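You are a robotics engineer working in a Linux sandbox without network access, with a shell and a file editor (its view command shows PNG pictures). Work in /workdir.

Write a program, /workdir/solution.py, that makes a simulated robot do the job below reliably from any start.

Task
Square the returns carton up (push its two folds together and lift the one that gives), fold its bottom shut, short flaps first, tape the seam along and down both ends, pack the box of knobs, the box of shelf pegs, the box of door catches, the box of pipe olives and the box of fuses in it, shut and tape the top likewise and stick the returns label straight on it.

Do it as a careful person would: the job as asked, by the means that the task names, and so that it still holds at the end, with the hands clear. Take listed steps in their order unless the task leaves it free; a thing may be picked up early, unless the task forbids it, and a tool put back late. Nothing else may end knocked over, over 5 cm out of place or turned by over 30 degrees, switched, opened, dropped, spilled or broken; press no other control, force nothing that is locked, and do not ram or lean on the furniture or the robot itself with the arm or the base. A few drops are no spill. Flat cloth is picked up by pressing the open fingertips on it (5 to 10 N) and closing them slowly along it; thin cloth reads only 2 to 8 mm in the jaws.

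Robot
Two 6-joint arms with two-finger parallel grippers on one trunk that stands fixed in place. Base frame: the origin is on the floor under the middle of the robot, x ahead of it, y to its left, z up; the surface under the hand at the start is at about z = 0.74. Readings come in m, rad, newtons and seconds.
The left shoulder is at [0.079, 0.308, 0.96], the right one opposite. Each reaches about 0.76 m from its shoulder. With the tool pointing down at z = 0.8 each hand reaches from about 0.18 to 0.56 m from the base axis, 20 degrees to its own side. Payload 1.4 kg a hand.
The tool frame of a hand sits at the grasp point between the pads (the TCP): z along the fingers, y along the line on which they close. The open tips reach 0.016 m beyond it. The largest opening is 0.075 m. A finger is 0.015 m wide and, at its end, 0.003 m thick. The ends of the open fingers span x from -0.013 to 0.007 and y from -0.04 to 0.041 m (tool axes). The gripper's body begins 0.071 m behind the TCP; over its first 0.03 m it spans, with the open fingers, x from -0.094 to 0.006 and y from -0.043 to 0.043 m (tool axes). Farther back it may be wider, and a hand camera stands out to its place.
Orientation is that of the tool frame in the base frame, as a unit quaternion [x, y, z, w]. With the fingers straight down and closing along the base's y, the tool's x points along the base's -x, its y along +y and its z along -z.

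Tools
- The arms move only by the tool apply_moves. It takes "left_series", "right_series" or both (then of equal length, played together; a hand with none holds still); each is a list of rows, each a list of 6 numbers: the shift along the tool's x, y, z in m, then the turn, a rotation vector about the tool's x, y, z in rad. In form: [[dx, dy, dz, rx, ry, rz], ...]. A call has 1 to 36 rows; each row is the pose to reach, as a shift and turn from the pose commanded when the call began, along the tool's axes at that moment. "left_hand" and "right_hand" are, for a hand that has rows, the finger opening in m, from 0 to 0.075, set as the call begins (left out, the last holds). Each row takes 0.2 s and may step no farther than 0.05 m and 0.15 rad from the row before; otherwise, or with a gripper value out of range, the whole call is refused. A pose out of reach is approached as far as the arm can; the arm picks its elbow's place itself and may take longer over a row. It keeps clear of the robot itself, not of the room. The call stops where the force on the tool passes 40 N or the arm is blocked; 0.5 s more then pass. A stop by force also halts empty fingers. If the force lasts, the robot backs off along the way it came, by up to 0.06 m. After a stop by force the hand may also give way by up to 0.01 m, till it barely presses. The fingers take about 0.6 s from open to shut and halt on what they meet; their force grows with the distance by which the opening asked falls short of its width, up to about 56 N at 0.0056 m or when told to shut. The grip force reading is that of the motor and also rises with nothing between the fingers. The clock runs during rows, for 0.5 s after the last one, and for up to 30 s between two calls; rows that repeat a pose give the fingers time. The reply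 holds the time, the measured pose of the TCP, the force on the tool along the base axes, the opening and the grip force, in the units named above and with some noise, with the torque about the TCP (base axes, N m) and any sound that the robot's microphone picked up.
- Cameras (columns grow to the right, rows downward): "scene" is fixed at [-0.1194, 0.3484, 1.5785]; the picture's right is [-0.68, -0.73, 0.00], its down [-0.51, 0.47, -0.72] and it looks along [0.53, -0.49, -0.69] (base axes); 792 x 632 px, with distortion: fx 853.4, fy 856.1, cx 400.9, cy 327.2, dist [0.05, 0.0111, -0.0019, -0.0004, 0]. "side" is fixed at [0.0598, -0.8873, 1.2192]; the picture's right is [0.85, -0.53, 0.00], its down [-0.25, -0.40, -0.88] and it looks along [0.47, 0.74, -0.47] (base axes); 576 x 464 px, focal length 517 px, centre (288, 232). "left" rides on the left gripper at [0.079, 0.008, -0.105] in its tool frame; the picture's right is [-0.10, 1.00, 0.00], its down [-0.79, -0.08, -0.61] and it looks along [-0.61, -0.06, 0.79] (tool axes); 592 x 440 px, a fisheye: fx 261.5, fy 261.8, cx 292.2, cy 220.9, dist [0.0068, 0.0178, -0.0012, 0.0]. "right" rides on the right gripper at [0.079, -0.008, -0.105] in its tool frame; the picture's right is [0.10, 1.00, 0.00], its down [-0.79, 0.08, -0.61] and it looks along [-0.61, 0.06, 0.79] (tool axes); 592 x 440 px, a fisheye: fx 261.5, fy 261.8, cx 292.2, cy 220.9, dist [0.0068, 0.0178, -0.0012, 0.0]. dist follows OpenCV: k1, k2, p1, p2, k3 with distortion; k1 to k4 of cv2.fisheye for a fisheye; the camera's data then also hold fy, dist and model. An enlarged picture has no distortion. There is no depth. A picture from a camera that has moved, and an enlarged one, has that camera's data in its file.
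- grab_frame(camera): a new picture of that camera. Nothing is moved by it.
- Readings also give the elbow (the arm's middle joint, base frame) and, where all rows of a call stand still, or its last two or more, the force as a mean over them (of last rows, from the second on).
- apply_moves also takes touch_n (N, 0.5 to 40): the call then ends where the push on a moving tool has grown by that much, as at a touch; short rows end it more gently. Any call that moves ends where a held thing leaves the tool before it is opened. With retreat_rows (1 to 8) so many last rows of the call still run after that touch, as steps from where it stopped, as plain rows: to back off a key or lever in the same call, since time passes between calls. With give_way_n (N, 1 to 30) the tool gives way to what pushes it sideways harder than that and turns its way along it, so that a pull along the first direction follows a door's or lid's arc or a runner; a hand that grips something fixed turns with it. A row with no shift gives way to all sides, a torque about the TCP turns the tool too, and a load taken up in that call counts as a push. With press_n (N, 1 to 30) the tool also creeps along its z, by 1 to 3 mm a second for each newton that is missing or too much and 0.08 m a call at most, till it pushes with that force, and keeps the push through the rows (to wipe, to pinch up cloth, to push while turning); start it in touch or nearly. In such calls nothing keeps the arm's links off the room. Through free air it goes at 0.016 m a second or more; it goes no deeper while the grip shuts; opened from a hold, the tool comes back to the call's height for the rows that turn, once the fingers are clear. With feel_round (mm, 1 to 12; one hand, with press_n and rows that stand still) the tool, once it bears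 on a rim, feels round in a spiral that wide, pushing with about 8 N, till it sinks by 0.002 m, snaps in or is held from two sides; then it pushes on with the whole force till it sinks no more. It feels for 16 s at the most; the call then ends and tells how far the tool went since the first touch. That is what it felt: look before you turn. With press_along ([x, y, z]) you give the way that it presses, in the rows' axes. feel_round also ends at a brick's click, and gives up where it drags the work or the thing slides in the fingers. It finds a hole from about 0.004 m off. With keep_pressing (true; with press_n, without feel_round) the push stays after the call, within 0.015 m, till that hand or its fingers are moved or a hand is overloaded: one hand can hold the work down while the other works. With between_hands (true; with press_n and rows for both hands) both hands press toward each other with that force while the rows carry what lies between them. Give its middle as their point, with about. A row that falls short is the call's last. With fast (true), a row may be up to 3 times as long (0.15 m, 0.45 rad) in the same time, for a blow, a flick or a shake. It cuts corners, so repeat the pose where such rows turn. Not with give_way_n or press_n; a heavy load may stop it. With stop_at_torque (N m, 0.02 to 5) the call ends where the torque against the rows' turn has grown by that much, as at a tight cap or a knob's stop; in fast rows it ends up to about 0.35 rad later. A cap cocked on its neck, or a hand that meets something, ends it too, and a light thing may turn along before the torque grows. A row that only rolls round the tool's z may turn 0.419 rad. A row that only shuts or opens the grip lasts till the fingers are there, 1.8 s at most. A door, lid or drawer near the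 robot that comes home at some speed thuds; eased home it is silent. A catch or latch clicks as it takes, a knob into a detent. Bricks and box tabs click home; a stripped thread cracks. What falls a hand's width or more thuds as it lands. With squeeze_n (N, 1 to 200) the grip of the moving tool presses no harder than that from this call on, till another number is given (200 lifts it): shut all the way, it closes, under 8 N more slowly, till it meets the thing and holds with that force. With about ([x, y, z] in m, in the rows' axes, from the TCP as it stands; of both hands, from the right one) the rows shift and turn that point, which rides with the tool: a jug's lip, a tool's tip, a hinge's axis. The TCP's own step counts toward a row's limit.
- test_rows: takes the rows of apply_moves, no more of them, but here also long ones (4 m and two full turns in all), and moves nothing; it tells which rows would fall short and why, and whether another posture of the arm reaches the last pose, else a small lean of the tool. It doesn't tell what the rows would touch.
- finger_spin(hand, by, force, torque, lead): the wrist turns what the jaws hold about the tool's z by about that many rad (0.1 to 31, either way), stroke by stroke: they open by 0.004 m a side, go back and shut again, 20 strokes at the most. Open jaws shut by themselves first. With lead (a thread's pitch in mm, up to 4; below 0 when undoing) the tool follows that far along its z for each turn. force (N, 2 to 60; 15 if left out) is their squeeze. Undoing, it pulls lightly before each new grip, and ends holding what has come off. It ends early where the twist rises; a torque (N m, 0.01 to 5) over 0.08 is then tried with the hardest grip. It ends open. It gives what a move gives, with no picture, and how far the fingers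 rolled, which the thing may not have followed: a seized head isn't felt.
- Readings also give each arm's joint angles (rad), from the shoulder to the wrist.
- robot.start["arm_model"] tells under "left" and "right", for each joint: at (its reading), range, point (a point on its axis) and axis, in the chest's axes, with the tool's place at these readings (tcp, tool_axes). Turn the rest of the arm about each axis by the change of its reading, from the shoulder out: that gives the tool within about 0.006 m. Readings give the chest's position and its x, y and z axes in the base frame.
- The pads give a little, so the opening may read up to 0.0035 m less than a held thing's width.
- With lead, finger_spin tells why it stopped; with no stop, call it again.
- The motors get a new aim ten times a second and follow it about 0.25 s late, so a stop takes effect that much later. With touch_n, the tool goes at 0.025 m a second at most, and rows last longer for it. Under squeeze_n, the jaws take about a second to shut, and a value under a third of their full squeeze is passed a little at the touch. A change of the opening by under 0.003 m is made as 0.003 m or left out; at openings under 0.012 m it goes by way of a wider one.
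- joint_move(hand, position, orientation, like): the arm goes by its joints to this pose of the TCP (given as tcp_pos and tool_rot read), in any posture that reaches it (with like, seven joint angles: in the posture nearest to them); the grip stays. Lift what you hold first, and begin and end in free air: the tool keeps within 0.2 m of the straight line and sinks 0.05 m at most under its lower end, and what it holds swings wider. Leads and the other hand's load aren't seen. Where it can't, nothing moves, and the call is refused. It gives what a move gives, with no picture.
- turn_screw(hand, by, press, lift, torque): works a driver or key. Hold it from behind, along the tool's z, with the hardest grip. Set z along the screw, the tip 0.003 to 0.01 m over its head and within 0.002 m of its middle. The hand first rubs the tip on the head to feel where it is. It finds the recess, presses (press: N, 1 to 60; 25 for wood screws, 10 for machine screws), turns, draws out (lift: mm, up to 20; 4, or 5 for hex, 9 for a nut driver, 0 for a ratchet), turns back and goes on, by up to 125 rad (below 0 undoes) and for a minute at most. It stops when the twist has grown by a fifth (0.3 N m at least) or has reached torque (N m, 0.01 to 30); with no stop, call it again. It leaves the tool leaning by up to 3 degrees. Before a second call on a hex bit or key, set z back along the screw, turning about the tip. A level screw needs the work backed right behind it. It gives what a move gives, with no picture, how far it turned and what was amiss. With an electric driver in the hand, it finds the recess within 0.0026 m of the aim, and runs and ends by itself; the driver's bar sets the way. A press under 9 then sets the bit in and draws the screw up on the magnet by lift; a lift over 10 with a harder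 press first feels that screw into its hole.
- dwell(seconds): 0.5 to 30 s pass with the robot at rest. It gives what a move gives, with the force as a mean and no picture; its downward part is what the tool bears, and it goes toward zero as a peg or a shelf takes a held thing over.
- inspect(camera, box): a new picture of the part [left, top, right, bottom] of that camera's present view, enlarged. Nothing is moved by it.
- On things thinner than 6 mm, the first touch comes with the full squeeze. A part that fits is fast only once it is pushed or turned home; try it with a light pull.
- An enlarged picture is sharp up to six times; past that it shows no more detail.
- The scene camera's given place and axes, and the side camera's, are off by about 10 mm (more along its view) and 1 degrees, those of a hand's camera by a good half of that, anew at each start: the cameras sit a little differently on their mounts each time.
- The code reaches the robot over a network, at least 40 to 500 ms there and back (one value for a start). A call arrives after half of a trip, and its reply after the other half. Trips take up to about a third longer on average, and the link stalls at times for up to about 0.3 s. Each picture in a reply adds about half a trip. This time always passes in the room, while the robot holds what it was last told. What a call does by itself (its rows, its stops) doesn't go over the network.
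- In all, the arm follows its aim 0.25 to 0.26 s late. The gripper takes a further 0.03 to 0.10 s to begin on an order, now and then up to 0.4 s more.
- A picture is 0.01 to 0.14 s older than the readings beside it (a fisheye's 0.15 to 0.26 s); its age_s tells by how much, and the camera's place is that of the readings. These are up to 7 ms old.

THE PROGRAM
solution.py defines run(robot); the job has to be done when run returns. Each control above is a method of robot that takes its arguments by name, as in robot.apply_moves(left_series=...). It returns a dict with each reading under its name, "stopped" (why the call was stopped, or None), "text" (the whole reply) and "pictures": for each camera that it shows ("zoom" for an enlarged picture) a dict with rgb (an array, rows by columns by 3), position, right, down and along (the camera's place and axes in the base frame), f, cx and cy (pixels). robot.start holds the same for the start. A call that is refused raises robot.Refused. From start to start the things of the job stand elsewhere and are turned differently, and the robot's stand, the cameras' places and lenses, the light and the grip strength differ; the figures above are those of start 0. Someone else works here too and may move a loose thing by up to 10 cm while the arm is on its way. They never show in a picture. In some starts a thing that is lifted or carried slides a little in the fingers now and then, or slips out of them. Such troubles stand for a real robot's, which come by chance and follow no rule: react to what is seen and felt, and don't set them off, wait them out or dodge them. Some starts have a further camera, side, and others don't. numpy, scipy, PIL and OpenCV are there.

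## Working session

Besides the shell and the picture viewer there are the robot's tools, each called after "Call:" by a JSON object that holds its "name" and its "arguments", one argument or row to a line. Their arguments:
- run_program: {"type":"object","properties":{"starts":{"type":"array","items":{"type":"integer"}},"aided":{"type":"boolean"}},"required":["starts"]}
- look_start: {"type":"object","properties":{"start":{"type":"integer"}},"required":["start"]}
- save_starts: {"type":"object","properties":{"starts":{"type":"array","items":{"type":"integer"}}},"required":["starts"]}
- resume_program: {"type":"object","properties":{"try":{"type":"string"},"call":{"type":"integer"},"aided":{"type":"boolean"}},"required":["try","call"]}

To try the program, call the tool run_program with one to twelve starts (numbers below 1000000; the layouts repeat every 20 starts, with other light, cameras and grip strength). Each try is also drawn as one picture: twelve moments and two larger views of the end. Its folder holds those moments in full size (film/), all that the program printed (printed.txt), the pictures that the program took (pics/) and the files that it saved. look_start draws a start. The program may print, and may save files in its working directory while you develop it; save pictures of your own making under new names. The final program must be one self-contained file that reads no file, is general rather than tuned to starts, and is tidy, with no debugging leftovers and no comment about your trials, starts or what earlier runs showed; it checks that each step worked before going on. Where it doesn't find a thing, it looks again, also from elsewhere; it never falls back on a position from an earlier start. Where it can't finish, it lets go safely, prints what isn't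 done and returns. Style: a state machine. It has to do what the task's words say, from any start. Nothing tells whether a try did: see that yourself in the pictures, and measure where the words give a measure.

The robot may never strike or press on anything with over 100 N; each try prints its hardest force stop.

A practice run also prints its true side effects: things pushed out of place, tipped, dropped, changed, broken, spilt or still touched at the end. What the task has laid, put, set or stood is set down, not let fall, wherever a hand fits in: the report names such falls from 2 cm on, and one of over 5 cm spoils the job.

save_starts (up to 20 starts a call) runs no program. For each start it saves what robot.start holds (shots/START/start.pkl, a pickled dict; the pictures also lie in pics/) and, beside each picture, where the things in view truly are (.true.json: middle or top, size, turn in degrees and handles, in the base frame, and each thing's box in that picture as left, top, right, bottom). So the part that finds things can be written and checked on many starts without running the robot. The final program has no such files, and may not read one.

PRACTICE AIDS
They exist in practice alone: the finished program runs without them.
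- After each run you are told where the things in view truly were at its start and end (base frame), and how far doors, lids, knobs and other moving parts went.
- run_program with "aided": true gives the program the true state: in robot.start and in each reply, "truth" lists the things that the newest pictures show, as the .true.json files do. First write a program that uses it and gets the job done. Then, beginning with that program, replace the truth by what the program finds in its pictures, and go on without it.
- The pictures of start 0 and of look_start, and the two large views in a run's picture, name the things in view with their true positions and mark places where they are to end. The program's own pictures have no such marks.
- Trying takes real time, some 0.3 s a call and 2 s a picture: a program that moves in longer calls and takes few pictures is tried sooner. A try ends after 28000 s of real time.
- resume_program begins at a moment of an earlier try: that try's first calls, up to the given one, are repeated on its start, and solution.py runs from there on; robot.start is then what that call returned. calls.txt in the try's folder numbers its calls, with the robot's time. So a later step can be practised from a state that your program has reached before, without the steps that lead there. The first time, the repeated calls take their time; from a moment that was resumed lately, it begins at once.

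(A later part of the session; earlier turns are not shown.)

```bash
cd /workdir && cat src/c_motion.py src/d_things.py
```

```text
# ----------------------------------------------------------------------------
# Moving the arms.
# ----------------------------------------------------------------------------
ROW_TIME, ROW_SHIFT, ROW_TURN, ROWS = 0.2, 0.049, 0.148, 36


class Slipped(Trouble):
    """A held thing has left the fingers."""


class Path:
    """Poses for a tool, and how it is to push in each: with a force at a point of the tool, and a twist."""

    def __init__(self, poses, force=NOWHERE, point=TIP, twist=NOWHERE):
        self.poses = np.reshape(poses, (-1, 4, 4))
        force = np.broadcast_to(force, (len(self.poses), 3))
        self.wrench = np.hstack([force, twist + np.cross(along(self.poses, point), force)])


class Arm:
    """One arm: where it is, where it is meant to be, and what it holds."""

    def __init__(self, hand, reply):
        self.hand = hand
        self.linkage = AS_READ[hand]
        self.read(reply)
        self.rest()
        self.let_go()

    def read(self, reply):
        R = Rotation.from_quat(reply[self.hand + "_tool_rot"]).as_matrix()
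        self.reported = pose(reply[self.hand + "_tcp_pos"], R)
        self.joints = AS_READ[self.hand].inverse(self.reported)[0]
        self.angles = reply[self.hand + "_joint angles"]
        self.width = reply[self.hand + "_gripper_width"]

    def rest(self):
        """Takes the present posture for the one that is commanded."""
        self.meant = self.sent = self.joints
        self.wrench, self.trend, self.trim = np.zeros((3, 6))

    def take(self, weight, middle, balls=NO_BALLS):
        self.weight, self.middle, self.held = weight, middle, balls

    def let_go(self):
        self.take(0.0, NOWHERE)

    @property
    def now(self):
        return self.linkage.forward(self.joints)

    @property
    def goal(self):
        return self.linkage.forward(self.meant)

    def balls(self, Q=None, width=None):
        return self.linkage.balls(self.joints if Q is None else Q, self.width if width is None else width, self.held)

    def bearing(self, poses, wrench):
        """The postures for some poses, and those to command so that the soft joints hold them under load."""
        Q = self.linkage.inverse(poses)[0]
        load = np.concatenate(np.broadcast_arrays(Z, np.cross(along(poses, self.middle), Z)), -1) * self.weight
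        return Q, Q + self.linkage.torques(Q, wrench + load) / STIFFNESS

    def commands(self, poses, wrench):
        """The postures to command for a row of poses, each joint led by as much as friction holds it back."""
        Q, loaded = self.bearing(poses, wrench)
        trends = []
        for step in np.diff(np.vstack([self.meant, Q]), axis=0):
            self.trend = np.clip(self.trend + step / 0.006, -1, 1)
            trends.append(self.trend)
        self.meant, self.wrench = Q[-1], wrench[-1]
        return np.clip(loaded + FRICTION_LAG * trends + self.trim, JOINT_LOW, JOINT_HIGH)


class Motion:
    """Plans free ways for the two arms, and turns poses in the base frame into rows."""

    def __init__(self, robot):
        self.robot = robot
        self.arms = {hand: Arm(hand, robot.start) for hand in HANDS}
        self.room = dict(FIXTURES)
        self.heard = []

    def read(self, reply):
        for arm in self.arms.values():
            arm.read(reply)
        self.heard += [sound.strip() for sound in str(reply.get("heard") or "").split(",") if sound]
        self.reply = reply  # DEV
        return reply

    def blocks(self, but=()):
        return [b for name, blocks in self.room.items() if name not in but for b in blocks]

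    def rate(self, hand, poses, width=0.0, but=(), solid=(), held=NO_BALLS, wrench=None, **exempt):
        """How well an arm can take each row of poses: about its least gap, in m, or below zero."""
        arm = self.arms[hand]
        Q, spare = arm.linkage.inverse(poses)
        if wrench is not None:
            loaded = arm.bearing(poses, wrench)[1]
            spare = np.minimum(spare, 0.05 + np.minimum(loaded - JOINT_LOW, JOINT_HIGH - loaded).min(-1))
        spare = np.atleast_1d(spare.min(-1))
        score, reached = spare - 1, spare > 0.04
        if reached.any():
            balls = arm.linkage.balls(Q.reshape(-1, *Q.shape[-2:])[reached], width, held)
            gaps = gaps_of(balls, [*self.blocks(but), *solid], **exempt)
            score[reached] = np.minimum(gaps.min(-1), 0.08 * spare[reached])
        return score

    def move(self, paths, speed=0.1, turn=0.7, grip=None, hold=0, **options):
        """Takes each hand of paths through its poses, all in step, and sets the grips that are named."""
        paths = {hand: path if isinstance(path, Path) else Path(path) for hand, path in paths.items()}
        count = max([len(path.poses) for path in paths.values()] + [1])
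        ways, lengths = {}, np.zeros(count)
        for hand in {*paths, *(grip or ())}:
            arm = self.arms[hand]
            poses, wrench = arm.goal[None], arm.wrench[None]
            if hand in paths:
                poses, wrench = np.concatenate([poses, paths[hand].poses]), np.vstack([wrench, paths[hand].wrench])
            index = np.minimum(np.arange(count + 1), len(poses) - 1)
            ways[hand] = poses[index], wrench[index]
            told = arm.linkage.forward(arm.bearing(*ways[hand])[1])
            distance, angle = gap(told[:-1], told[1:])
            lengths = np.max([lengths, distance / (speed * ROW_TIME), angle / (turn * ROW_TIME)], 0)
        marks = np.concatenate([[0], np.cumsum(lengths + 1e-6)])
        stops = [0] + [marks[i + 1] for i in range(count) if i == count - 1 or lengths[i:i + 2].max() > 1]
        rows = np.concatenate([np.linspace(a, b, math.ceil(b - a) + 1)[1:] for a, b in zip(stops, stops[1:])])
        place = np.interp(np.pad(rows, (0, hold), "edge"), marks, np.arange(count + 1))
        i = np.minimum(place.astype(int), count - 1)
        s = place - i
        self.send({hand: self.arms[hand].commands(between(poses[i], poses[i + 1], s),
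                                                  wrench[i] + times(s, wrench[i + 1] - wrench[i]))
                   for hand, (poses, wrench) in ways.items()}, grip, **options)

    def send(self, postures, grip=None, **options):
        """Plays rows of postures, with more of them between those that lie too far apart."""
        postures = {hand: np.vstack([self.arms[hand].sent, Q]) for hand, Q in postures.items()}
        while True:
            poses = {hand: AS_READ[hand].forward(Q) for hand, Q in postures.items()}
            steps = [np.maximum(*np.divide(gap(T[:-1], T[1:]), [[ROW_SHIFT], [ROW_TURN]])) for T in poses.values()]
            long = np.flatnonzero(np.max(steps, 0) > 1)
            if not len(long):
                break
            postures = {hand: np.insert(Q, long + 1, (Q[long] + Q[long + 1]) / 2, 0) for hand, Q in postures.items()}
        call = {hand + "_hand": float(width) for hand, width in (grip or {}).items()}
        first = 0
        while first < len(steps[0]):
            rows = {hand: inv(T[first]) @ T[first + 1:first + 1 + ROWS] for hand, T in poses.items()}
            wide = np.max([gap(S, pose())[1] for S in rows.values()], 0) > 2.6
            n = int(np.argmax(wide)) if wide.any() else len(wide)
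            for hand, S in rows.items():
                call[hand + "_series"] = np.hstack([origin(S), rotvec(S[:, :3, :3])])[:n].round(6).tolist()
            reply = self.read(self.robot.apply_moves(**call, **options))
            first, call = first + n, {}
            for hand, Q in postures.items():
                self.arms[hand].sent = Q[first]
            self.trace(postures, first == len(steps[0]))  # DEV
            self.check(reply, postures)

    def check(self, reply, hands):
        """Raises Trouble if a call was cut short, with the commanded poses known again."""
        short = [key for key in reply if key.startswith(("left hand", "right hand"))]
        if not reply["stopped"] and not short:
            return
        for hand in hands:
            arm = self.arms[hand]
            arm.rest()
            if short or hand not in reply["stopped"]:
                self.anchor(arm)
        why = reply["stopped"] or short[0]
        raise (Slipped if "left the tool" in why else Trouble)(why.split(";")[0])

    def anchor(self, arm):
        """Commands an arm to stay where it is."""
        turn = Rotation.from_matrix(arm.reported[:3, :3]).as_quat()
        try:
            self.read(self.robot.joint_move(hand=arm.hand, position=origin(arm.reported).tolist(),
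                                            orientation=turn.tolist(), like=arm.angles))
        except self.robot.Refused:
            arm.rest()

    def grip(self, widths, hold=2, **options):
        self.move({}, grip=widths, hold=hold, **options)

    def settle(self, *hands, within=0.002):
        """Takes up what the joints' friction has left of the way to the poses that are meant."""
        for _ in range(2):
            postures = {}
            for arm in map(self.arms.get, hands):
                distance, angle = gap(arm.now, arm.goal)
                if max(distance, 0.1 * angle) > within:
                    left = np.clip(arm.meant - arm.joints, -0.06, 0.06)
                    trend = np.where(np.abs(left) > 0.002, np.sign(left), arm.trend)
                    arm.trim = arm.trim + np.where(trend * arm.trend > 0, left, 0)
                    arm.trend = trend
                    postures[arm.hand] = arm.commands(arm.goal[None], arm.wrench[None]).repeat(2, 0)
            if postures:
                self.send(postures)

    def way(self, hand, T, width, other, margin):
        """Postures along a free way to a pose, with the other arm in the posture given; or None."""
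        arm, solid, partner = self.arms[hand], self.blocks(), self.arms[OTHER[hand]].balls(other)
        goal = np.clip(arm.linkage.inverse(T)[0], JOINT_LOW, JOINT_HIGH)
        if gaps_of(arm.balls(goal, width), [], other=partner) < 0.002:
            return None
        return route(arm.meant, goal, lambda Q: gaps_of(arm.balls(Q, width), solid, other=partner), margin)

    def travel(self, goals, grip=None, margin=0.025, speed=0.23):
        """Goes to poses through free air, round whatever is in the way: both arms at once where they can."""
        grip = grip or {}
        widths = {hand: max(self.arms[hand].width, grip.get(hand, 0)) for hand in goals}
        orders = [list(goals), list(goals)[::-1]][:len(goals)]
        for order, margin in [(order, m) for m in (margin, margin / 2, margin / 5) for order in orders]:
            ways, other = {}, self.arms[OTHER[order[0]]].joints
            for hand in order:
                ways[hand] = self.way(hand, goals[hand], widths[hand], other, margin)
                if ways[hand] is None:
                    break
                other = ways[hand][-1]
            else:
                break
        else:
            raise Trouble("an arm finds no free way")
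        turns = [{hand: Q} for hand, Q in ways.items()]
        if len(ways) == 2:
            count = max(map(len, ways.values()))
            both = {hand: ndimage.zoom(Q, (count / len(Q), 1), order=1) for hand, Q in ways.items()}
            left, right = (self.arms[hand].balls(both[hand], widths[hand]) for hand in HANDS)
            if off_balls(*left, *right).min() > margin:
                turns = [both]
        for postures in turns:
            for hand in postures:
                self.arms[hand].trim = np.zeros(6)
            self.move({hand: self.arms[hand].linkage.forward(Q) for hand, Q in postures.items()}, speed, 0.68,
                      {hand: grip[hand] for hand in postures if hand in grip}, hold=1)

    def calls(self):  # DEV
        return getattr(self.robot, "_n", 1) - 1 + getattr(self, "base", 0)  # DEV

    def trace(self, hands, last):  # DEV
        reply = self.reply  # DEV
        s = f"[{self.calls()}] t={reply['time_s']:.1f}"  # DEV
        for h in sorted(hands):  # DEV
            arm = self.arms[h]  # DEV
            e = (origin(arm.now) - origin(arm.goal)) * 1000 * last  # DEV
            a = deg(gap(arm.now, arm.goal)[1]) * last  # DEV
            s += f" {h[0]} p={(origin(arm.now) * 1000).round().astype(int).tolist()} e={e.round().astype(int).tolist()} a={a:.0f} F={np.round(reply[h + '_force']).astype(int).tolist()} w={arm.width * 1000:.0f}".replace(", ", ",")  # DEV
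        s += "".join(f" | {k}: {v}" for k, v in reply.items() if v and not k.startswith(("left_", "right_", "chest", "text", "time_s", "pictures", "truth", "stops so", "stopped in")) and "joints allow" not in k)  # DEV
        note("   ", s[:300])  # DEV


# ----------------------------------------------------------------------------
# The things of the job. Colours are ranges of brightness, hue (degrees) and strength; see class View.
# ----------------------------------------------------------------------------
class Colour:
    def __init__(self, bright, hue, strength):
        self.bright, self.hue, self.strength = bright, hue, strength

    def __call__(self, tones):
        """How well some tones fit, from 0 to 1."""
        def within(value, low, high, soft):
            return np.clip(np.minimum(value - low, high - value) / soft + 0.5, 0, 1)

        bright, red, yellow = np.moveaxis(tones, -1, 0)
        half = (self.hue[1] - self.hue[0]) / 2
        hue = wrap(deg(np.arctan2(yellow, red)) - self.hue[0] - half, 360)
        return (within(bright, *self.bright, 0.3) * within(hue, -half - 4, half + 4, 8)
                * within(np.hypot(red, yellow), *self.strength, 0.1))


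class Thing:
    """Something made of blocks, with most of its colour round its heart. The parts named in round are drums."""
    round = ()
    heart = NOWHERE
    period = math.pi

    def __init__(self, T, size, colour):
        self.T, self.size, self.colour = T, np.asarray(size), colour

    def placed(self, T):
        thing = object.__new__(type(self))
        thing.__dict__.update(self.__dict__, T=T)
        return thing

    def moved(self, by):
        return self.placed(nudged(self.T, by))

    def blocks(self):
        return [block(self.T, *self.size)]

    def bounds(self):
        """Blocks to keep clear of; the first is the part that is gripped."""
        return self.blocks()

    def seamless(self):
        """For each block, those of its faces (-x, +x, -y, +y, -z, +z) whose edges don't show."""
        return np.zeros((len(self.blocks()), 6), bool)

    def surface(self, tones):
        """How much some tones look like the thing."""
        return self.colour(tones)

    def likeness(self, inner, outer, part):
        """How much the tones on the two sides of a step in a picture look like those at the thing's edge."""
        return self.colour(inner) * (1 - self.colour(outer))


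# The tape gun's frame: origin in the roller's middle, x from the handle to the roller, y toward the roll,
# z up when it lies on its side plate.
GUN_HEIGHT, ROLLER = 0.029, 0.012
GUN_MIDDLE, HANDLE, HUB = vec(-0.14, 0.045, 0), vec(-0.233, 0.0335, 0), vec(-0.106, 0.059, 0)
RED = Colour((3.2, 5.4), (20, 44), (0.7, 3))
TAPE = Colour((3.4, 5.4), (54, 74), (0.78, 3))


class Gun(Thing):
    round = (1, 2)
    heart = HUB
    period = 2 * math.pi
    weight, middle, squeeze = 4.0, GUN_MIDDLE, 200

    def __init__(self):
        super().__init__(pose((0, 0, TABLE + GUN_HEIGHT)), (0.31, 0.02, 0.058), RED)

    def blocks(self):
        return [block(self.T @ pose(HANDLE), 0.124, 0.019, 0.028),
                block(self.T @ pose(HUB), 0.073, 0.073, 0.05), block(self.T @ pose(HUB), 0.1075, 0.1075, 0.048)]

    def bounds(self):
        return [block(self.T @ pose(HANDLE), 0.124, 0.02, 0.03), block(self.T @ pose((-0.072, 0.05, 0)), 0.168, 0.124, 0.058)]

    def balls(self):
        return np.array([(0, 0, z, 0.013) for z in (-0.016, 0.016)] + [(-0.035, 0.015, 0, 0.026)]
                        + [(*(HUB + 0.027 * heading(a)), 0.031) for a in np.arange(6) * math.pi / 3]
                        + [(x, HANDLE[1], 0, 0.018) for x in (-0.18, -0.215, -0.25, -0.282)])

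    def likeness(self, inner, outer, part):
        return np.where(part == 2, TAPE(inner), RED(inner) * (1 - RED(outer)))


# The carton's frame: origin in the middle between its walls, x along the long walls, z along the tube.
# Sides 0 to 3 face +x, +y, -x and -y. Ends are 1 (toward +z) and -1. A flap's angle is 0 when it
# stands straight and a right angle when it is shut.
LENGTH, WIDTH, BOARD = 0.24, 0.17, 0.0036
HINGE = (0.047, 0.0505)
FLAP, SLIT = 0.0862, 0.003
SHORT, LONG = (0, 2), (1, 3)
SHUT, FLAT = math.pi / 2, rad(2)
LID = HINGE[1] + BOARD / 2
CARTON_WEIGHT = 1.1
KRAFT = Colour((3.0, 5.5), (50, 74), (0.3, 1.0))


class Carton(Thing):
    def __init__(self, T, corner=SHUT, flaps=None):
        super().__init__(T, (LENGTH, WIDTH, 2 * LID), KRAFT)
        self.corner = corner
        self.flaps = flaps or {(end, side): 0.0 for end in (1, -1) for side in range(4)}

    def folded(self, sides, angle):
        return Carton(self.T, self.corner, {**self.flaps, **{(1, side): angle for side in sides}})

    def moved(self, by):
        """The carton shifted and turned by six numbers, then sheared by one and its flaps folded by eight."""
        flaps = {key: angle + more for (key, angle), more in zip(self.flaps.items(), by[7:])}
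        return Carton(nudged(self.T, by), self.corner + by[6], flaps)

    def upended(self):
        """The same carton, counted from its other end."""
        flaps = {(end, side): self.flaps[-end, -side % 4] for end, side in self.flaps}
        return Carton(self.T @ np.diag([1.0, -1, -1, 1]), math.pi - self.corner, flaps)

    def wall(self, side):
        """A wall's pose: origin in its middle, x along it, y inward, z along the tube."""
        c, s = math.cos(self.corner), math.sin(self.corner)
        ax, ay, mx, my = ((c, s, LENGTH, 0), (-1, 0, c * WIDTH, s * WIDTH))[side % 2]
        k = 1 if side < 2 else -1
        return self.T @ [[k * ax, -k * ay, 0, k * (mx + ay * BOARD) / 2], [k * ay, k * ax, 0, k * (my - ax * BOARD) / 2],
                         [0, 0, 1, 0], [0, 0, 0, 1]]

    def hinge(self, side, end=1):
        return self.wall(side) @ [[end, 0, 0, 0], [0, 1, 0, 0], [0, 0, end, end * HINGE[side % 2]], [0, 0, 0, 1]]

    def flap(self, side, angle):
        """A flap's pose: origin in the middle of its hinge, x along that, y out of its inner face, z to its edge."""
        return self.hinge(side) @ pose(R=rot(-X, angle))

    def blocks(self):
        """Each side's wall and its two flaps."""
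        out = []
        for side in range(4):
            span = (WIDTH, LENGTH)[side % 2]
            out.append((self.wall(side), np.array([span / 2, BOARD / 2, HINGE[side % 2]])))
            for end in (1, -1):
                c, s = math.cos(self.flaps[end, side]), math.sin(self.flaps[end, side])
                T = self.hinge(side, end) @ [[1, 0, 0, 0], [0, c, s, s * FLAP / 2], [0, -s, c, c * FLAP / 2], [0, 0, 0, 1]]
                out.append((T, np.array([span / 2 - SLIT, BOARD / 2, FLAP / 2])))
        return out

    def seamless(self):
        out = np.zeros((12, 6), bool)
        out[::3, 4:] = True
        for side in range(4):
            bend = self.corner if side % 2 == 0 else math.pi - self.corner
            out[3 * side, :2] = bend < 0.4, math.pi - bend < 0.4
            for i, end in ((1, 1), (2, -1)):
                out[3 * side + i, 4] = abs(self.flaps[end, side]) < 0.4
        return out

    def likeness(self, inner, outer, part):
        return 0.1 + 0.9 * KRAFT(inner)

    def grounded(self):
        """The carton raised or lowered till it rests on the table."""
        return self.placed(raised(self.T, TABLE - corners(self.blocks())[:, 2].min()))


def flat_carton(x, y, yaw):
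    return Carton(lying(x, y, 0, yaw) @ pose(R=rot(X, SHUT)), FLAT).grounded()


BOXES = {"knobs": ((0.085, 0.045, 0.036), Colour((3, 5.4), (-75, -20), (0.22, 3))),
         "shelf pegs": ((0.07, 0.045, 0.03), Colour((3, 5.4), (120, 190), (0.24, 3))),
         "door catches": ((0.09, 0.04, 0.034), Colour((3.3, 5.4), (46, 64), (0.9, 3))),
         "pipe olives": ((0.06, 0.042, 0.032), Colour((3, 5.4), (220, 255), (0.3, 3))),
         "fuses": ((0.065, 0.04, 0.028), Colour((3.3, 5.4), (75, 92), (0.9, 3)))}
PRINT = Colour((3.9, 6), (-200, 200), (-1, 0.27))
WHITE = Colour((4.7, 6), (-200, 200), (-1, 0.25))
WOOD = Colour((4.2, 5.6), (54, 80), (0.28, 0.85))


class Box(Thing):
    """One of the small boxes: coloured, with white print."""
    weight, middle, squeeze = 1.0, NOWHERE, 15

    def __init__(self, name):
        size, colour = BOXES[name]
        super().__init__(pose((0, 0, TABLE + size[2] / 2)), size, colour)
        self.faded = Colour(colour.bright, colour.hue, (0.8 * colour.strength[0], 3))

    def balls(self):
        return np.array([(k * (self.size[0] / 2 - 0.017), 0, 0, 0.024) for k in (-1, 0, 1)])

    def surface(self, tones):
        return np.maximum(self.colour(tones), 0.6 * PRINT(tones))

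    def likeness(self, inner, outer, part):
        return np.maximum(self.faded(inner), 0.7 * PRINT(inner)) * (1 - self.colour(outer)) * (1 - 0.7 * PRINT(outer))


class Label(Thing):
    """The label on its feeder. Its x runs from the end that stands out to the end that sticks."""

    def __init__(self):
        super().__init__(pose((0, 0, TABLE + 0.075)), (0.114, 0.076, 0.0004), WHITE)

    def bounds(self):
        return [self.blocks()[0], block(self.T @ pose((0.026, 0, -0.038)), 0.106, 0.12, 0.074)]
```

```bash
cd /workdir && cat src/e_sight.py src/f_eyes.py
```

```text
# ----------------------------------------------------------------------------
# Pictures, and the outlines of things in them.
# ----------------------------------------------------------------------------
TONES = np.array([[1 / 3, 1, 0.5], [1 / 3, -1, 0.5], [1 / 3, 0, -1]], np.float32)
EDGES = [(a, b, sa, sb) for a, b in ((0, 1), (1, 2), (0, 2)) for sa in (-1, 1) for sb in (-1, 1)]


class View:
    """A picture and its camera. Its tones are brightness, redness and yellowness, as logarithms; the last two
    give a colour's hue and strength."""

    def __init__(self, picture, camera):
        self.camera = camera
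        R = np.column_stack([picture[key] for key in ("right", "down", "along")])
        self.T = self.given = pose(picture["position"], Rotation.from_matrix(R).as_matrix())
        self.f = vec(picture["f"], picture.get("fy", picture["f"]))
        self.centre = vec(picture["cx"], picture["cy"])
        self.fisheye = picture.get("model") == "fisheye"
        self.dist = np.array(picture.get("dist", np.zeros(5)), float)
        self.size = vec(*picture["rgb"].shape[1::-1])
        self.tone = np.log(cv2.GaussianBlur(picture["rgb"].astype(np.float32), (0, 0), 0.7) + 8) @ TONES
        self.screen = NO_BALLS
        self.rgb = picture["rgb"]  # DEV

    def project(self, P):
        x, y, z = np.moveaxis((P - origin(self.T)) @ self.T[:3, :3], -1, 0)
        k = self.dist
        if self.fisheye:
            r = np.hypot(x, y) + 1e-12
            t = np.arctan2(r, z)
            s = t * (1 + t * t * (k[0] + t * t * (k[1] + t * t * (k[2] + t * t * k[3])))) / r
            a, b = x * s, y * s
        else:
            a, b = x / np.maximum(z, 1e-3), y / np.maximum(z, 1e-3)
            r2 = np.minimum(a * a + b * b, 1.5)
            s = 1 + r2 * (k[0] + r2 * (k[1] + r2 * k[4]))
            a, b = a * s + 2 * k[2] * a * b + k[3] * (r2 + 2 * a * a), b * s + k[2] * (r2 + 2 * b * b) + 2 * k[3] * a * b
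        return np.stack([a, b], -1) * self.f + self.centre

    def inside(self, uv, margin=3):
        ok = (uv > margin).all(-1) & (uv < self.size - 1 - margin).all(-1)
        if self.fisheye:
            ok &= norm(uv - self.centre) < self.size[0] / 2 - 8 - margin
        return ok

    def read(self, uv):
        """The tones at some places."""
        flat = np.ascontiguousarray(uv.reshape(-1, 2), np.float32)
        rows = np.resize(flat, (len(flat) // 1000 + 1, 1000, 2))
        out = cv2.remap(self.tone, rows, None, cv2.INTER_LINEAR, borderMode=cv2.BORDER_REPLICATE)
        return out.reshape(-1, 3)[:len(flat)].reshape(*uv.shape[:-1], 3)

    def hidden(self, P, blocks=(), slack=0.003):
        """Which points lie behind the robot or behind one of some blocks."""
        eye = origin(self.T)
        far = norm(P - eye)
        rays = (P - eye) / far[:, None]
        to = self.screen[:, :3] - eye
        ahead = rays @ to.T
        out = ((ahead > 0) & (ahead < far[:, None]) & (dot(to, to) - ahead ** 2 < self.screen[:, 3] ** 2)).any(1)
        for T, half in blocks:
            start, way = (eye - origin(T)) @ T[:3, :3], rays @ T[:3, :3] + 1e-12
            a, b = (-half - start) / way, (half - start) / way
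            enter, leave = np.minimum(a, b).max(1), np.maximum(a, b).min(1)
            out |= (enter + 2e-4 < leave) & (enter > 0) & (enter < far - slack)
        return out

    def sample(self, P, blocks=()):
        """The tones at some points, and which of those are in sight."""
        uv = self.project(P)
        return self.read(uv), self.inside(uv) & ~self.hidden(P.reshape(-1, 3), blocks).reshape(P.shape[:-1])

    def ridges(self, reach):
        """For eight directions, how much more of an edge lies within some pixels of each place than is usual there."""
        smooth = cv2.GaussianBlur(self.tone, (0, 0), 1.0)
        gx, gy = (cv2.Sobel(smooth, cv2.CV_32F, k, 1 - k) / 8 for k in (1, 0))
        xx, xy, yy = (cv2.GaussianBlur(dot(a, b), (0, 0), 1.5) for a, b in ((gx, gx), (gx, gy), (gy, gy)))
        out = []
        for angle in np.arange(8) * math.pi / 4:
            across = np.maximum(0, (xx - yy) * math.cos(angle) + 2 * xy * math.sin(angle) - 0.6 * (xx + yy))
            near = cv2.dilate(across / (0.4 * (xx + yy) + 1e-4), np.ones((2 * reach + 1,) * 2))
            out.append(near - cv2.blur(near, (8 * reach + 1,) * 2))
        return np.array(out)


def rim(half, eye, step):
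    """Points of a drum's rim on the end that faces an eye, with the ways along the rim and into the drum."""
    out = heading(np.linspace(0, 2 * math.pi, max(12, int(6.3 * half[0] / step)), endpoint=False))
    return out * half[0] + Z * half[2] * np.sign(eye[2]), np.cross(Z, out), -out


def contour(half, eye, step, seamless):
    """Points of a block's outline as an eye sees it, with the ways along the outline and into the block."""
    found = []
    for a, b, sa, sb in EDGES:
        c = 3 - a - b
        n = int(2 * half[c] / step + 0.3)
        if (sa * eye[a] > half[a]) != (sb * eye[b] > half[b]) and half[c] > 0.004 \
                and not seamless[2 * a + (sa > 0)] and not seamless[2 * b + (sb > 0)]:
            edge = np.zeros((3, n, 3))
            edge[0, :, a], edge[0, :, b], edge[1, :, c] = sa * half[a], sb * half[b], 1
            edge[2] = -edge[0] / math.hypot(half[a], half[b])
            edge[0, :, c] = ((np.arange(n) + 0.5) * 2 / max(n, 1) - 1) * half[c]
            found.append(edge)
    return np.concatenate(found + [np.zeros((3, 0, 3))], 1)


class Outline:
    """Points on the edges of a thing that a camera sees, with the normals that point off the thing."""

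    def __init__(self, view, thing, others=(), spacing=9):
        blocks, seamless, found = thing.blocks(), thing.seamless(), []
        for i, (T, half) in enumerate(blocks):
            eye = (origin(view.T) - origin(T)) @ T[:3, :3]
            step = min(max(0.004, spacing * norm(eye) / min(view.f[0], 1000)), half.max() / 3)
            found.append(rim(half, eye, step) if i in thing.round else contour(half, eye, step, seamless[i]))
        part = np.concatenate([np.full(len(edges[0]), i) for i, edges in enumerate(found)])
        local, ahead, inward = (np.concatenate(v) for v in zip(*found))
        T = np.array([T for T, _ in blocks])[part]
        P = at(T, local)
        uv = view.project(P)
        normal = unit(view.project(P + 1e-3 * along(T, ahead)) - uv)[:, ::-1] * (1, -1)
        normal = times(-np.sign(dot(view.project(P + 1e-3 * along(T, inward)) - uv, normal) + 1e-12), normal)
        solid = [b for i, b in enumerate(blocks) if i not in thing.round]
        keep = view.inside(uv) & ~view.hidden(P, [*solid, *others])
        self.view, self.thing = view, thing
        self.part, self.local, self.P, self.uv, self.normal = (v[keep] for v in (part, local, P, uv, normal))
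        self.scale = view.f[0] / norm(self.P - origin(view.T))
        self.blur = np.hypot(0.6, 0.0008 * self.scale)

    def slopes(self, changes):
        """How many pixels each point moves off the thing as the camera is nudged, and as the thing's parts change."""
        g = columns(*(dot(self.view.project(self.P + 1e-5 * e) - self.uv, self.normal) / 1e-5 for e in (X, Y, Z)))
        camera = -np.hstack([g, np.cross(self.P - origin(self.view.T), g)])
        return camera, dot(at(changes[:, self.part], self.local), g).T

    def steps(self, reach):
        """For each point, the likeliest steps in the picture across its edge: how far off they lie and their weights."""
        pitch = np.maximum(0.7, 0.0005 * self.scale)
        n = int(np.clip(np.max(reach / pitch, initial=0), 6, 90)) + 6
        across = np.arange(-n, n + 1) * pitch[:, None]
        line = self.uv[:, None] + across[..., None] * self.normal[:, None]
        tangent = self.normal[:, ::-1] * (1, -1) * pitch[:, None]
        tones = np.mean([self.view.read(line + k * tangent[:, None]) for k in (-5, -2.5, 0, 2.5, 5)], 0)
        slope = norm(ndimage.gaussian_filter1d(tones, 1.1, axis=1, order=1) * (1, 1.5, 1.5))
        low, mid, high = slope[:, 5:-7], slope[:, 6:-6], slope[:, 7:-5]
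        place = across[:, 6:-6] + pitch[:, None] * np.clip((high - low) / (2 * (2 * mid - low - high) + 1e-9), -0.5, 0.5)
        beside = ndimage.uniform_filter1d(tones, 3, axis=1)
        weight = (mid > low) & (mid >= high) & self.view.inside(line[:, 6:-6])
        weight = weight * mid ** 2 / (mid ** 2 + 0.014 ** 2)
        weight = weight * self.thing.likeness(beside[:, 2:-10], beside[:, 10:-2], self.part[:, None])
        best = np.argsort(-weight, axis=1)[:, :6]
        return np.take_along_axis(place, best, 1), np.take_along_axis(weight, best, 1)

    def met(self, slack=1.0):
        """How well each point lies on a step in the picture."""
        place, weight = self.steps(3 * slack * self.blur)
        return (weight * np.exp(-0.5 * (place / (1.3 * slack * self.blur[:, None])) ** 2)).max(1)


def evidence(met):
    """How much some points of an outline speak for it (above zero) or against it."""
    return float(np.log((met + 0.1) / 0.35).sum())


def consensus(J, place, weight, blur, mean, cov, starts):
    """The change that brings most points of an outline onto steps in the pictures, from several first guesses.
    Also gives what the pictures tell of that change, as an information matrix."""
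    values, vectors = np.linalg.eigh(cov)
    root = (vectors * np.sqrt(np.maximum(values, 0)))[:, values > 1e-12]
    A, base = J @ root, J @ mean
    n = root.shape[1]
    z = np.random.default_rng(0).normal(size=(starts, n)) * np.linspace(0.3, 1.5, starts)[:, None]
    z[0] = np.linalg.lstsq(root, -mean, rcond=None)[0]
    spread = norm(A) * (0.5 if starts > 1 else 0)
    pairs = (A[:, :, None] * A[:, None, :]).reshape(len(A), n * n)
    for width in (1, 0.7, 0.5, 0.35, 0.25, 0.17, 0.1, 0.05, 0, 0, 0, 0):
        sigma = np.hypot(1.3 * blur, width * spread)
        off = (place - (z @ A.T + base)[..., None]) / sigma[:, None]
        met = weight * np.exp(-0.5 * np.minimum(off * off, 50))
        share = met / (met.sum(2, keepdims=True) + 0.08)
        trust = 0.25 * share.sum(2) / sigma ** 2
        aim = dot(share, place) / (share.sum(2) + 1e-9) - base
        z = np.linalg.solve((trust @ pairs).reshape(-1, n, n) + np.eye(n), ((trust * aim) @ A)[..., None])[..., 0]
        if width == 0.17 and starts > 24:
            z = z[np.argsort(0.5 * dot(z, z) - 0.25 * np.log(1 + met.max(2) / 0.08).sum(1))[:starts // 2]]
    k = int(np.argmax(0.25 * np.log(1 + met.max(2) / 0.08).sum(1) - 0.5 * dot(z, z)))
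    return mean + root @ z[k], (J.T * trust[k]) @ J


class Fit:
    """A thing fitted to its outlines in some views. The covariance is that of six nudges for each view's camera
    and then of the thing's own changes."""

    def __init__(self, views, thing, cov, others=(), starts=(40, 8, 1), first=None):
        cameras, n = [view.T for view in views], 6 * len(views)
        self.change = np.zeros(len(cov)) if first is None else np.concatenate([np.zeros(n), first])
        for count, share in zip(starts + (0,), (1, 0.4, 0.1, 0)[-len(starts) - 1:]):
            self.thing = thing.moved(self.change[n:])
            for i, view in enumerate(views):
                view.T = nudged(cameras[i], self.change[6 * i:])
            outlines = [Outline(view, self.thing, others) for view in views]
            if not count:
                break
            parts = np.array([[T for T, _ in thing.moved(self.change[n:] + 1e-5 * e).blocks()]
                              for e in np.eye(len(cov) - n + 1, len(cov) - n)])
            rows = []
            for i, outline in enumerate(outlines):
                J = np.zeros((len(outline.uv), len(cov)))
                J[:, 6 * i:6 * i + 6], J[:, n:] = outline.slopes((parts[:-1] - parts[-1]) / 1e-5)
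                rows.append((J, *outline.steps(3 * share * np.sqrt(dot(J @ cov, J))), outline.blur))
            step, self.information = consensus(*map(np.concatenate, zip(*rows)), -self.change, cov, count)
            self.change = self.change + step
        self.met = [outline.met() for outline in outlines]
        self.part = np.concatenate([outline.part for outline in outlines])
        self.count = len(self.part)
        self.share = float((np.concatenate(self.met) > 0.3).sum() / max(self.count, 1))
        self.evidence = evidence(np.concatenate(self.met))
        self.cameras = [view.T for view in views]  # DEV
        for view, T in zip(views, cameras):
            view.T = T


def search(views, thing, reach, turns, count=5):
    """The likeliest few places for a thing within some reach of where it is, turned about the vertical."""
    line = np.arange(-reach, reach + 1e-6, 0.01)
    shifts = np.hstack([*choices(line, line), np.zeros((len(line) ** 2, 1))])
    score = np.zeros((len(turns), len(shifts)))
    for view in views:
        ridges = view.ridges(int(np.clip(0.008 * view.f[0] / norm(origin(view.T) - origin(thing.T)), 3, 12)))
        screen, view.screen = view.screen, NO_BALLS
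        for k, turn in enumerate(turns):
            outline = Outline(view, thing.placed(nudged(thing.T, vec(0, 0, 0, 0, 0, turn))), spacing=24)
            uv = view.project(outline.P + shifts[:, None])
            way = np.round(yaw_of(outline.normal) * 8 / math.pi).astype(int) % 8
            u, v = np.moveaxis(np.clip(uv, 0, view.size - 1).astype(int), -1, 0)
            score[k] += (ridges[way, v, u] * view.inside(uv)).sum(1)
        view.screen = screen
    cube = score.reshape(len(turns), len(line), len(line))
    peaks = np.flatnonzero(cube == ndimage.maximum_filter(cube, 3))
    best = zip(*np.unravel_index(peaks[np.argsort(-score.flat[peaks])[:count]], score.shape))
    return [thing.placed(nudged(thing.T, np.append(shifts[i], (0, 0, turns[k])))) for k, i in best]


# ----------------------------------------------------------------------------
# Knowing where things are. One Kalman filter holds the errors of both arms and of the fixed cameras,
# and the carton, which is what they are measured by.
# ----------------------------------------------------------------------------
SPAN = {"left": slice(0, 17), "right": slice(17, 34), "scene": slice(34, 40), "side": slice(40, 46)}
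CARTON = slice(46, 61)
ARM_DOUBT = np.concatenate([[0.01] * 3, [0.015] * 2, rad([1, 1, 1, 4, 2, 4]), [0.006] * 3, [0.01] * 3])
CAMERA_DOUBT = vec(0.012, 0.012, 0.012, 0.015, 0.015, 0.015)
HAND_PLAY = vec(0.0015, 0.0015, 0.0015, 0.004, 0.004, 0.004)


def doubt(shift, turn, height=0.001, tilt=0.004):
    """How far off a pose may be."""
    return vec(shift, shift, height, tilt, tilt, turn)


def carton_doubt(shift, turn, shear=0.02, flaps=None, **more):
    """How far off the carton may be; flaps tells it for some of those at its upper end."""
    return np.concatenate([doubt(shift, turn, **more), [shear], [(flaps or {}).get(side, 0.03) for side in range(4)], [0.02] * 4])


def nudge_between(A, B):
    return np.concatenate([origin(B) - origin(A), rotvec(B[..., :3, :3] @ np.swapaxes(A[..., :3, :3], -1, -2))], -1)


def ground(x_range, y_range, z, step):
    """A level grid of points."""
    xs, ys = (np.arange(low, high + 1e-6, step) for low, high in (x_range, y_range))
    return vec(xs[:, None], ys, z)


def mosaic(views, P, colour, blocks=()):
    """How much of a colour the views see at each of some points, and how many views see it."""
    total, count = np.zeros((2, *P.shape[:-1]))
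    for view in views:
        tones, seen = view.sample(P, blocks)
        total, count = total + colour(tones) * seen, count + seen
    return total / (count + 0.2), count


class Eyes:
    def __init__(self, motion):
        self.motion, self.arms = motion, motion.arms
        self.errors = np.zeros(CARTON.start)
        self.cov = np.diag(np.concatenate([ARM_DOUBT, ARM_DOUBT, CAMERA_DOUBT, CAMERA_DOUBT, np.zeros(15)]) ** 2)
        self.carton = None
        pictures = motion.robot.start["pictures"]
        self.fixed = {name: self.view(pictures[name], name) for name in ("scene", "side") if name in pictures}
        if self.fixed.get("side") and getattr(motion.robot, "no_side", False): del self.fixed["side"]  # DEV

    def take(self, camera, P=None):
        """A new view; with some points, an enlarged one that holds them."""
        if P is None:
            reply = self.motion.robot.grab_frame(camera=camera)
        else:
            whole = self.aligned(self.fixed[camera])
            uv = whole.project(P)
            middle = np.clip((uv.min(0) + uv.max(0)) / 2, 0, whole.size)
            half = whole.size * np.clip((np.ptp(uv, axis=0) / whole.size).max() / 2 + 0.06, 0.1, 0.5)
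            middle = np.clip(middle, half, whole.size - half)
            reply = self.motion.robot.inspect(camera=camera, box=[int(v) for v in (*middle - half, *middle + half)])
        self.motion.read(reply)
        self.truth = {t["name"]: t for t in reply.get("truth", [])}  # DEV
        return self.view(next(iter(reply["pictures"].values())), camera)

    def view(self, picture, camera):
        view = View(picture, camera)
        view.arms = {hand: (arm.joints, arm.width, arm.held) for hand, arm in self.arms.items()}
        if camera in HANDS:
            view.mounted = inv(self.arms[camera].reported) @ view.given
        view.call = self.motion.calls()  # DEV
        return self.aligned(view)

    @staticmethod
    def camera(view, errors):
        if view.camera in HANDS:
            return Linkage(view.camera, errors).camera(view.arms[view.camera][0], view.mounted)
        return nudged(view.given, errors)

    def aligned(self, view):
        """The view with its camera, and the robot in it, where they are now thought to have been."""
        view.T = self.camera(view, self.errors[SPAN[view.camera]])
        balls = {hand: np.column_stack(self.arms[hand].linkage.balls(*state)) for hand, state in view.arms.items()}
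        view.screen = np.vstack([np.delete(b, CAMERA, 0) if hand == view.camera else b for hand, b in balls.items()])
        return view

    def expect(self, carton, sigma):
        """Says where the carton should be now, and how far off that may be."""
        self.carton = carton
        self.cov[CARTON], self.cov[:, CARTON] = 0, 0
        self.cov[CARTON, CARTON] = np.diag(sigma ** 2)
        self.motion.room["carton"] = carton.blocks()

    def loosen(self, sigma):
        self.cov[CARTON, CARTON] += np.diag(sigma ** 2)

    def fit(self, views, others=(), **options):
        """The carton fitted to some views, without yet being believed."""
        M = np.zeros((6 * len(views) + 15, len(self.cov)))
        M[-15:, CARTON] = np.eye(15)
        play = np.zeros(len(M))
        for i, view in enumerate(map(self.aligned, views)):
            errors = self.errors[SPAN[view.camera]]
            moved = np.array([self.camera(view, errors + 1e-5 * e) for e in np.eye(len(errors))])
            M[6 * i:6 * i + 6, SPAN[view.camera]] = nudge_between(view.T, moved).T / 1e-5
            play[6 * i:6 * i + 6] = HAND_PLAY * (1 if view.camera in HANDS else 0.15)
        cov = M @ self.cov @ M.T + np.diag(play ** 2 + 1e-11)
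        fit = Fit(views, self.carton, cov, others, **options)
        fit.M, fit.cov = M, cov
        return fit

    def believe(self, fit):
        spread = self.cov @ fit.M.T
        self.errors = self.errors + (spread @ np.linalg.solve(fit.cov, fit.change))[:CARTON.start]
        told = np.linalg.solve(np.eye(len(fit.cov)) + fit.information @ fit.cov, fit.information)
        self.cov -= spread @ (told + told.T) @ spread.T / 2
        self.carton = fit.thing
        self.motion.room["carton"] = self.carton.blocks()
        for hand, arm in self.arms.items():
            arm.linkage = Linkage(hand, self.errors[SPAN[hand]])

    def pin(self):
        """Lets the carton's present place and heading define the frame that everything is counted in."""
        known = CARTON.start + np.array([0, 1, 5])
        self.cov -= self.cov[:, known] @ np.linalg.solve(self.cov[np.ix_(known, known)], self.cov[known])

    def gains(self, hand, Q):
        """How much a look from each of some postures would tell of an arm's errors."""
        errors = self.errors[SPAN[hand]]
        moved = np.array([Linkage(hand, errors + 1e-5 * e).camera(Q) for e in np.eye(17)])
        M = np.moveaxis(nudge_between(Linkage(hand, errors).camera(Q), moved) / 1e-5 / (2 * HAND_PLAY), 0, -1)
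        return np.linalg.slogdet(np.eye(6) + M @ self.cov[SPAN[hand], SPAN[hand]] @ np.swapaxes(M, 1, 2))[1]

    def refine(self, thing, views, sigma, others=(), **options):
        """A thing other than the carton, fitted to the views that show it best."""
        P = corners(thing.blocks())
        worth = [view.sample(P, others)[1].mean() ** 2 * math.sqrt(view.f[0]) / norm(origin(view.T) - P.mean(0)) for view in views]
        views = [views[i] for i in np.argsort(worth)[::-1][:3]]
        play = [HAND_PLAY * (0.4 if view.camera in HANDS else 1) for view in views]
        return Fit(views, thing, np.diag(np.concatenate([*play, sigma]) ** 2), others, **options)

    def locate(self, thing, views, x_range, y_range, others=()):
        """Finds a thing by its colour within some bounds, at its height and turned any way; or None."""
        step, z = 0.005, origin(thing.T)[2]
        P = ground(x_range, y_range, z, step)
        shown = mosaic(views, P, thing.colour, others)[0]
        blobs = ndimage.gaussian_filter(shown, 0.018 / step) - ndimage.gaussian_filter(shown, 0.06 / step)
        peaks = np.flatnonzero((blobs == ndimage.maximum_filter(blobs, 13)) & (blobs > max(0.01, 0.3 * blobs.max())))
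        centred = thing.placed(pose(-thing.heart))
        body = np.concatenate([at(T, np.hstack(choices(*[np.linspace(-0.9, 0.9, 6)] * 2, [0])) * half)
                               for T, half in centred.blocks()[:2]])
        line = np.arange(-8, 9) * step
        dx, dy, yaw = choices(line, line, np.arange(0, thing.period, rad(10)))
        cells = np.moveaxis(at(lying(dx, dy, 0, yaw), body)[..., :2] / step + 50, -1, 0)
        fits = []
        for x, y, _ in P.reshape(-1, 3)[peaks[np.argsort(-blobs.flat[peaks])[:3]]]:
            patch = np.array([ground((x - 0.25, x + 0.25), (y - 0.25, y + 0.25), z + k * thing.size[2], step) for k in (-0.4, 0.4)])
            cover = ndimage.map_coordinates(mosaic(views, patch, thing.surface, others)[0].mean(0), cells, order=1).mean(1)
            for _ in range(4):
                k = int(np.argmax(cover))
                guess = thing.placed(lying(x + dx[k, 0], y + dy[k, 0], z, yaw[k, 0]) @ centred.T)
                fits.append(self.refine(guess, views, doubt(0.006, 0.12), others, starts=(16, 4)))
                cover[((np.hypot(dx - dx[k], dy - dy[k]) < 0.016) & (np.abs(wrap(yaw - yaw[k], thing.period)) < 0.4))[:, 0]] = 0
            if max(fit.share for fit in fits) > 0.65:
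                break
        best = max(fits, key=lambda fit: (fit.share - 0.2) * math.sqrt(fit.count), default=None)
        if best:
            best = self.refine(best.thing, views, doubt(0.003, 0.06), others, starts=(16, 1))
        self.last = best  # DEV
        return thing.placed(level(best.thing.T, z)) if best and best.count >= 12 and best.share > 0.33 else None
```

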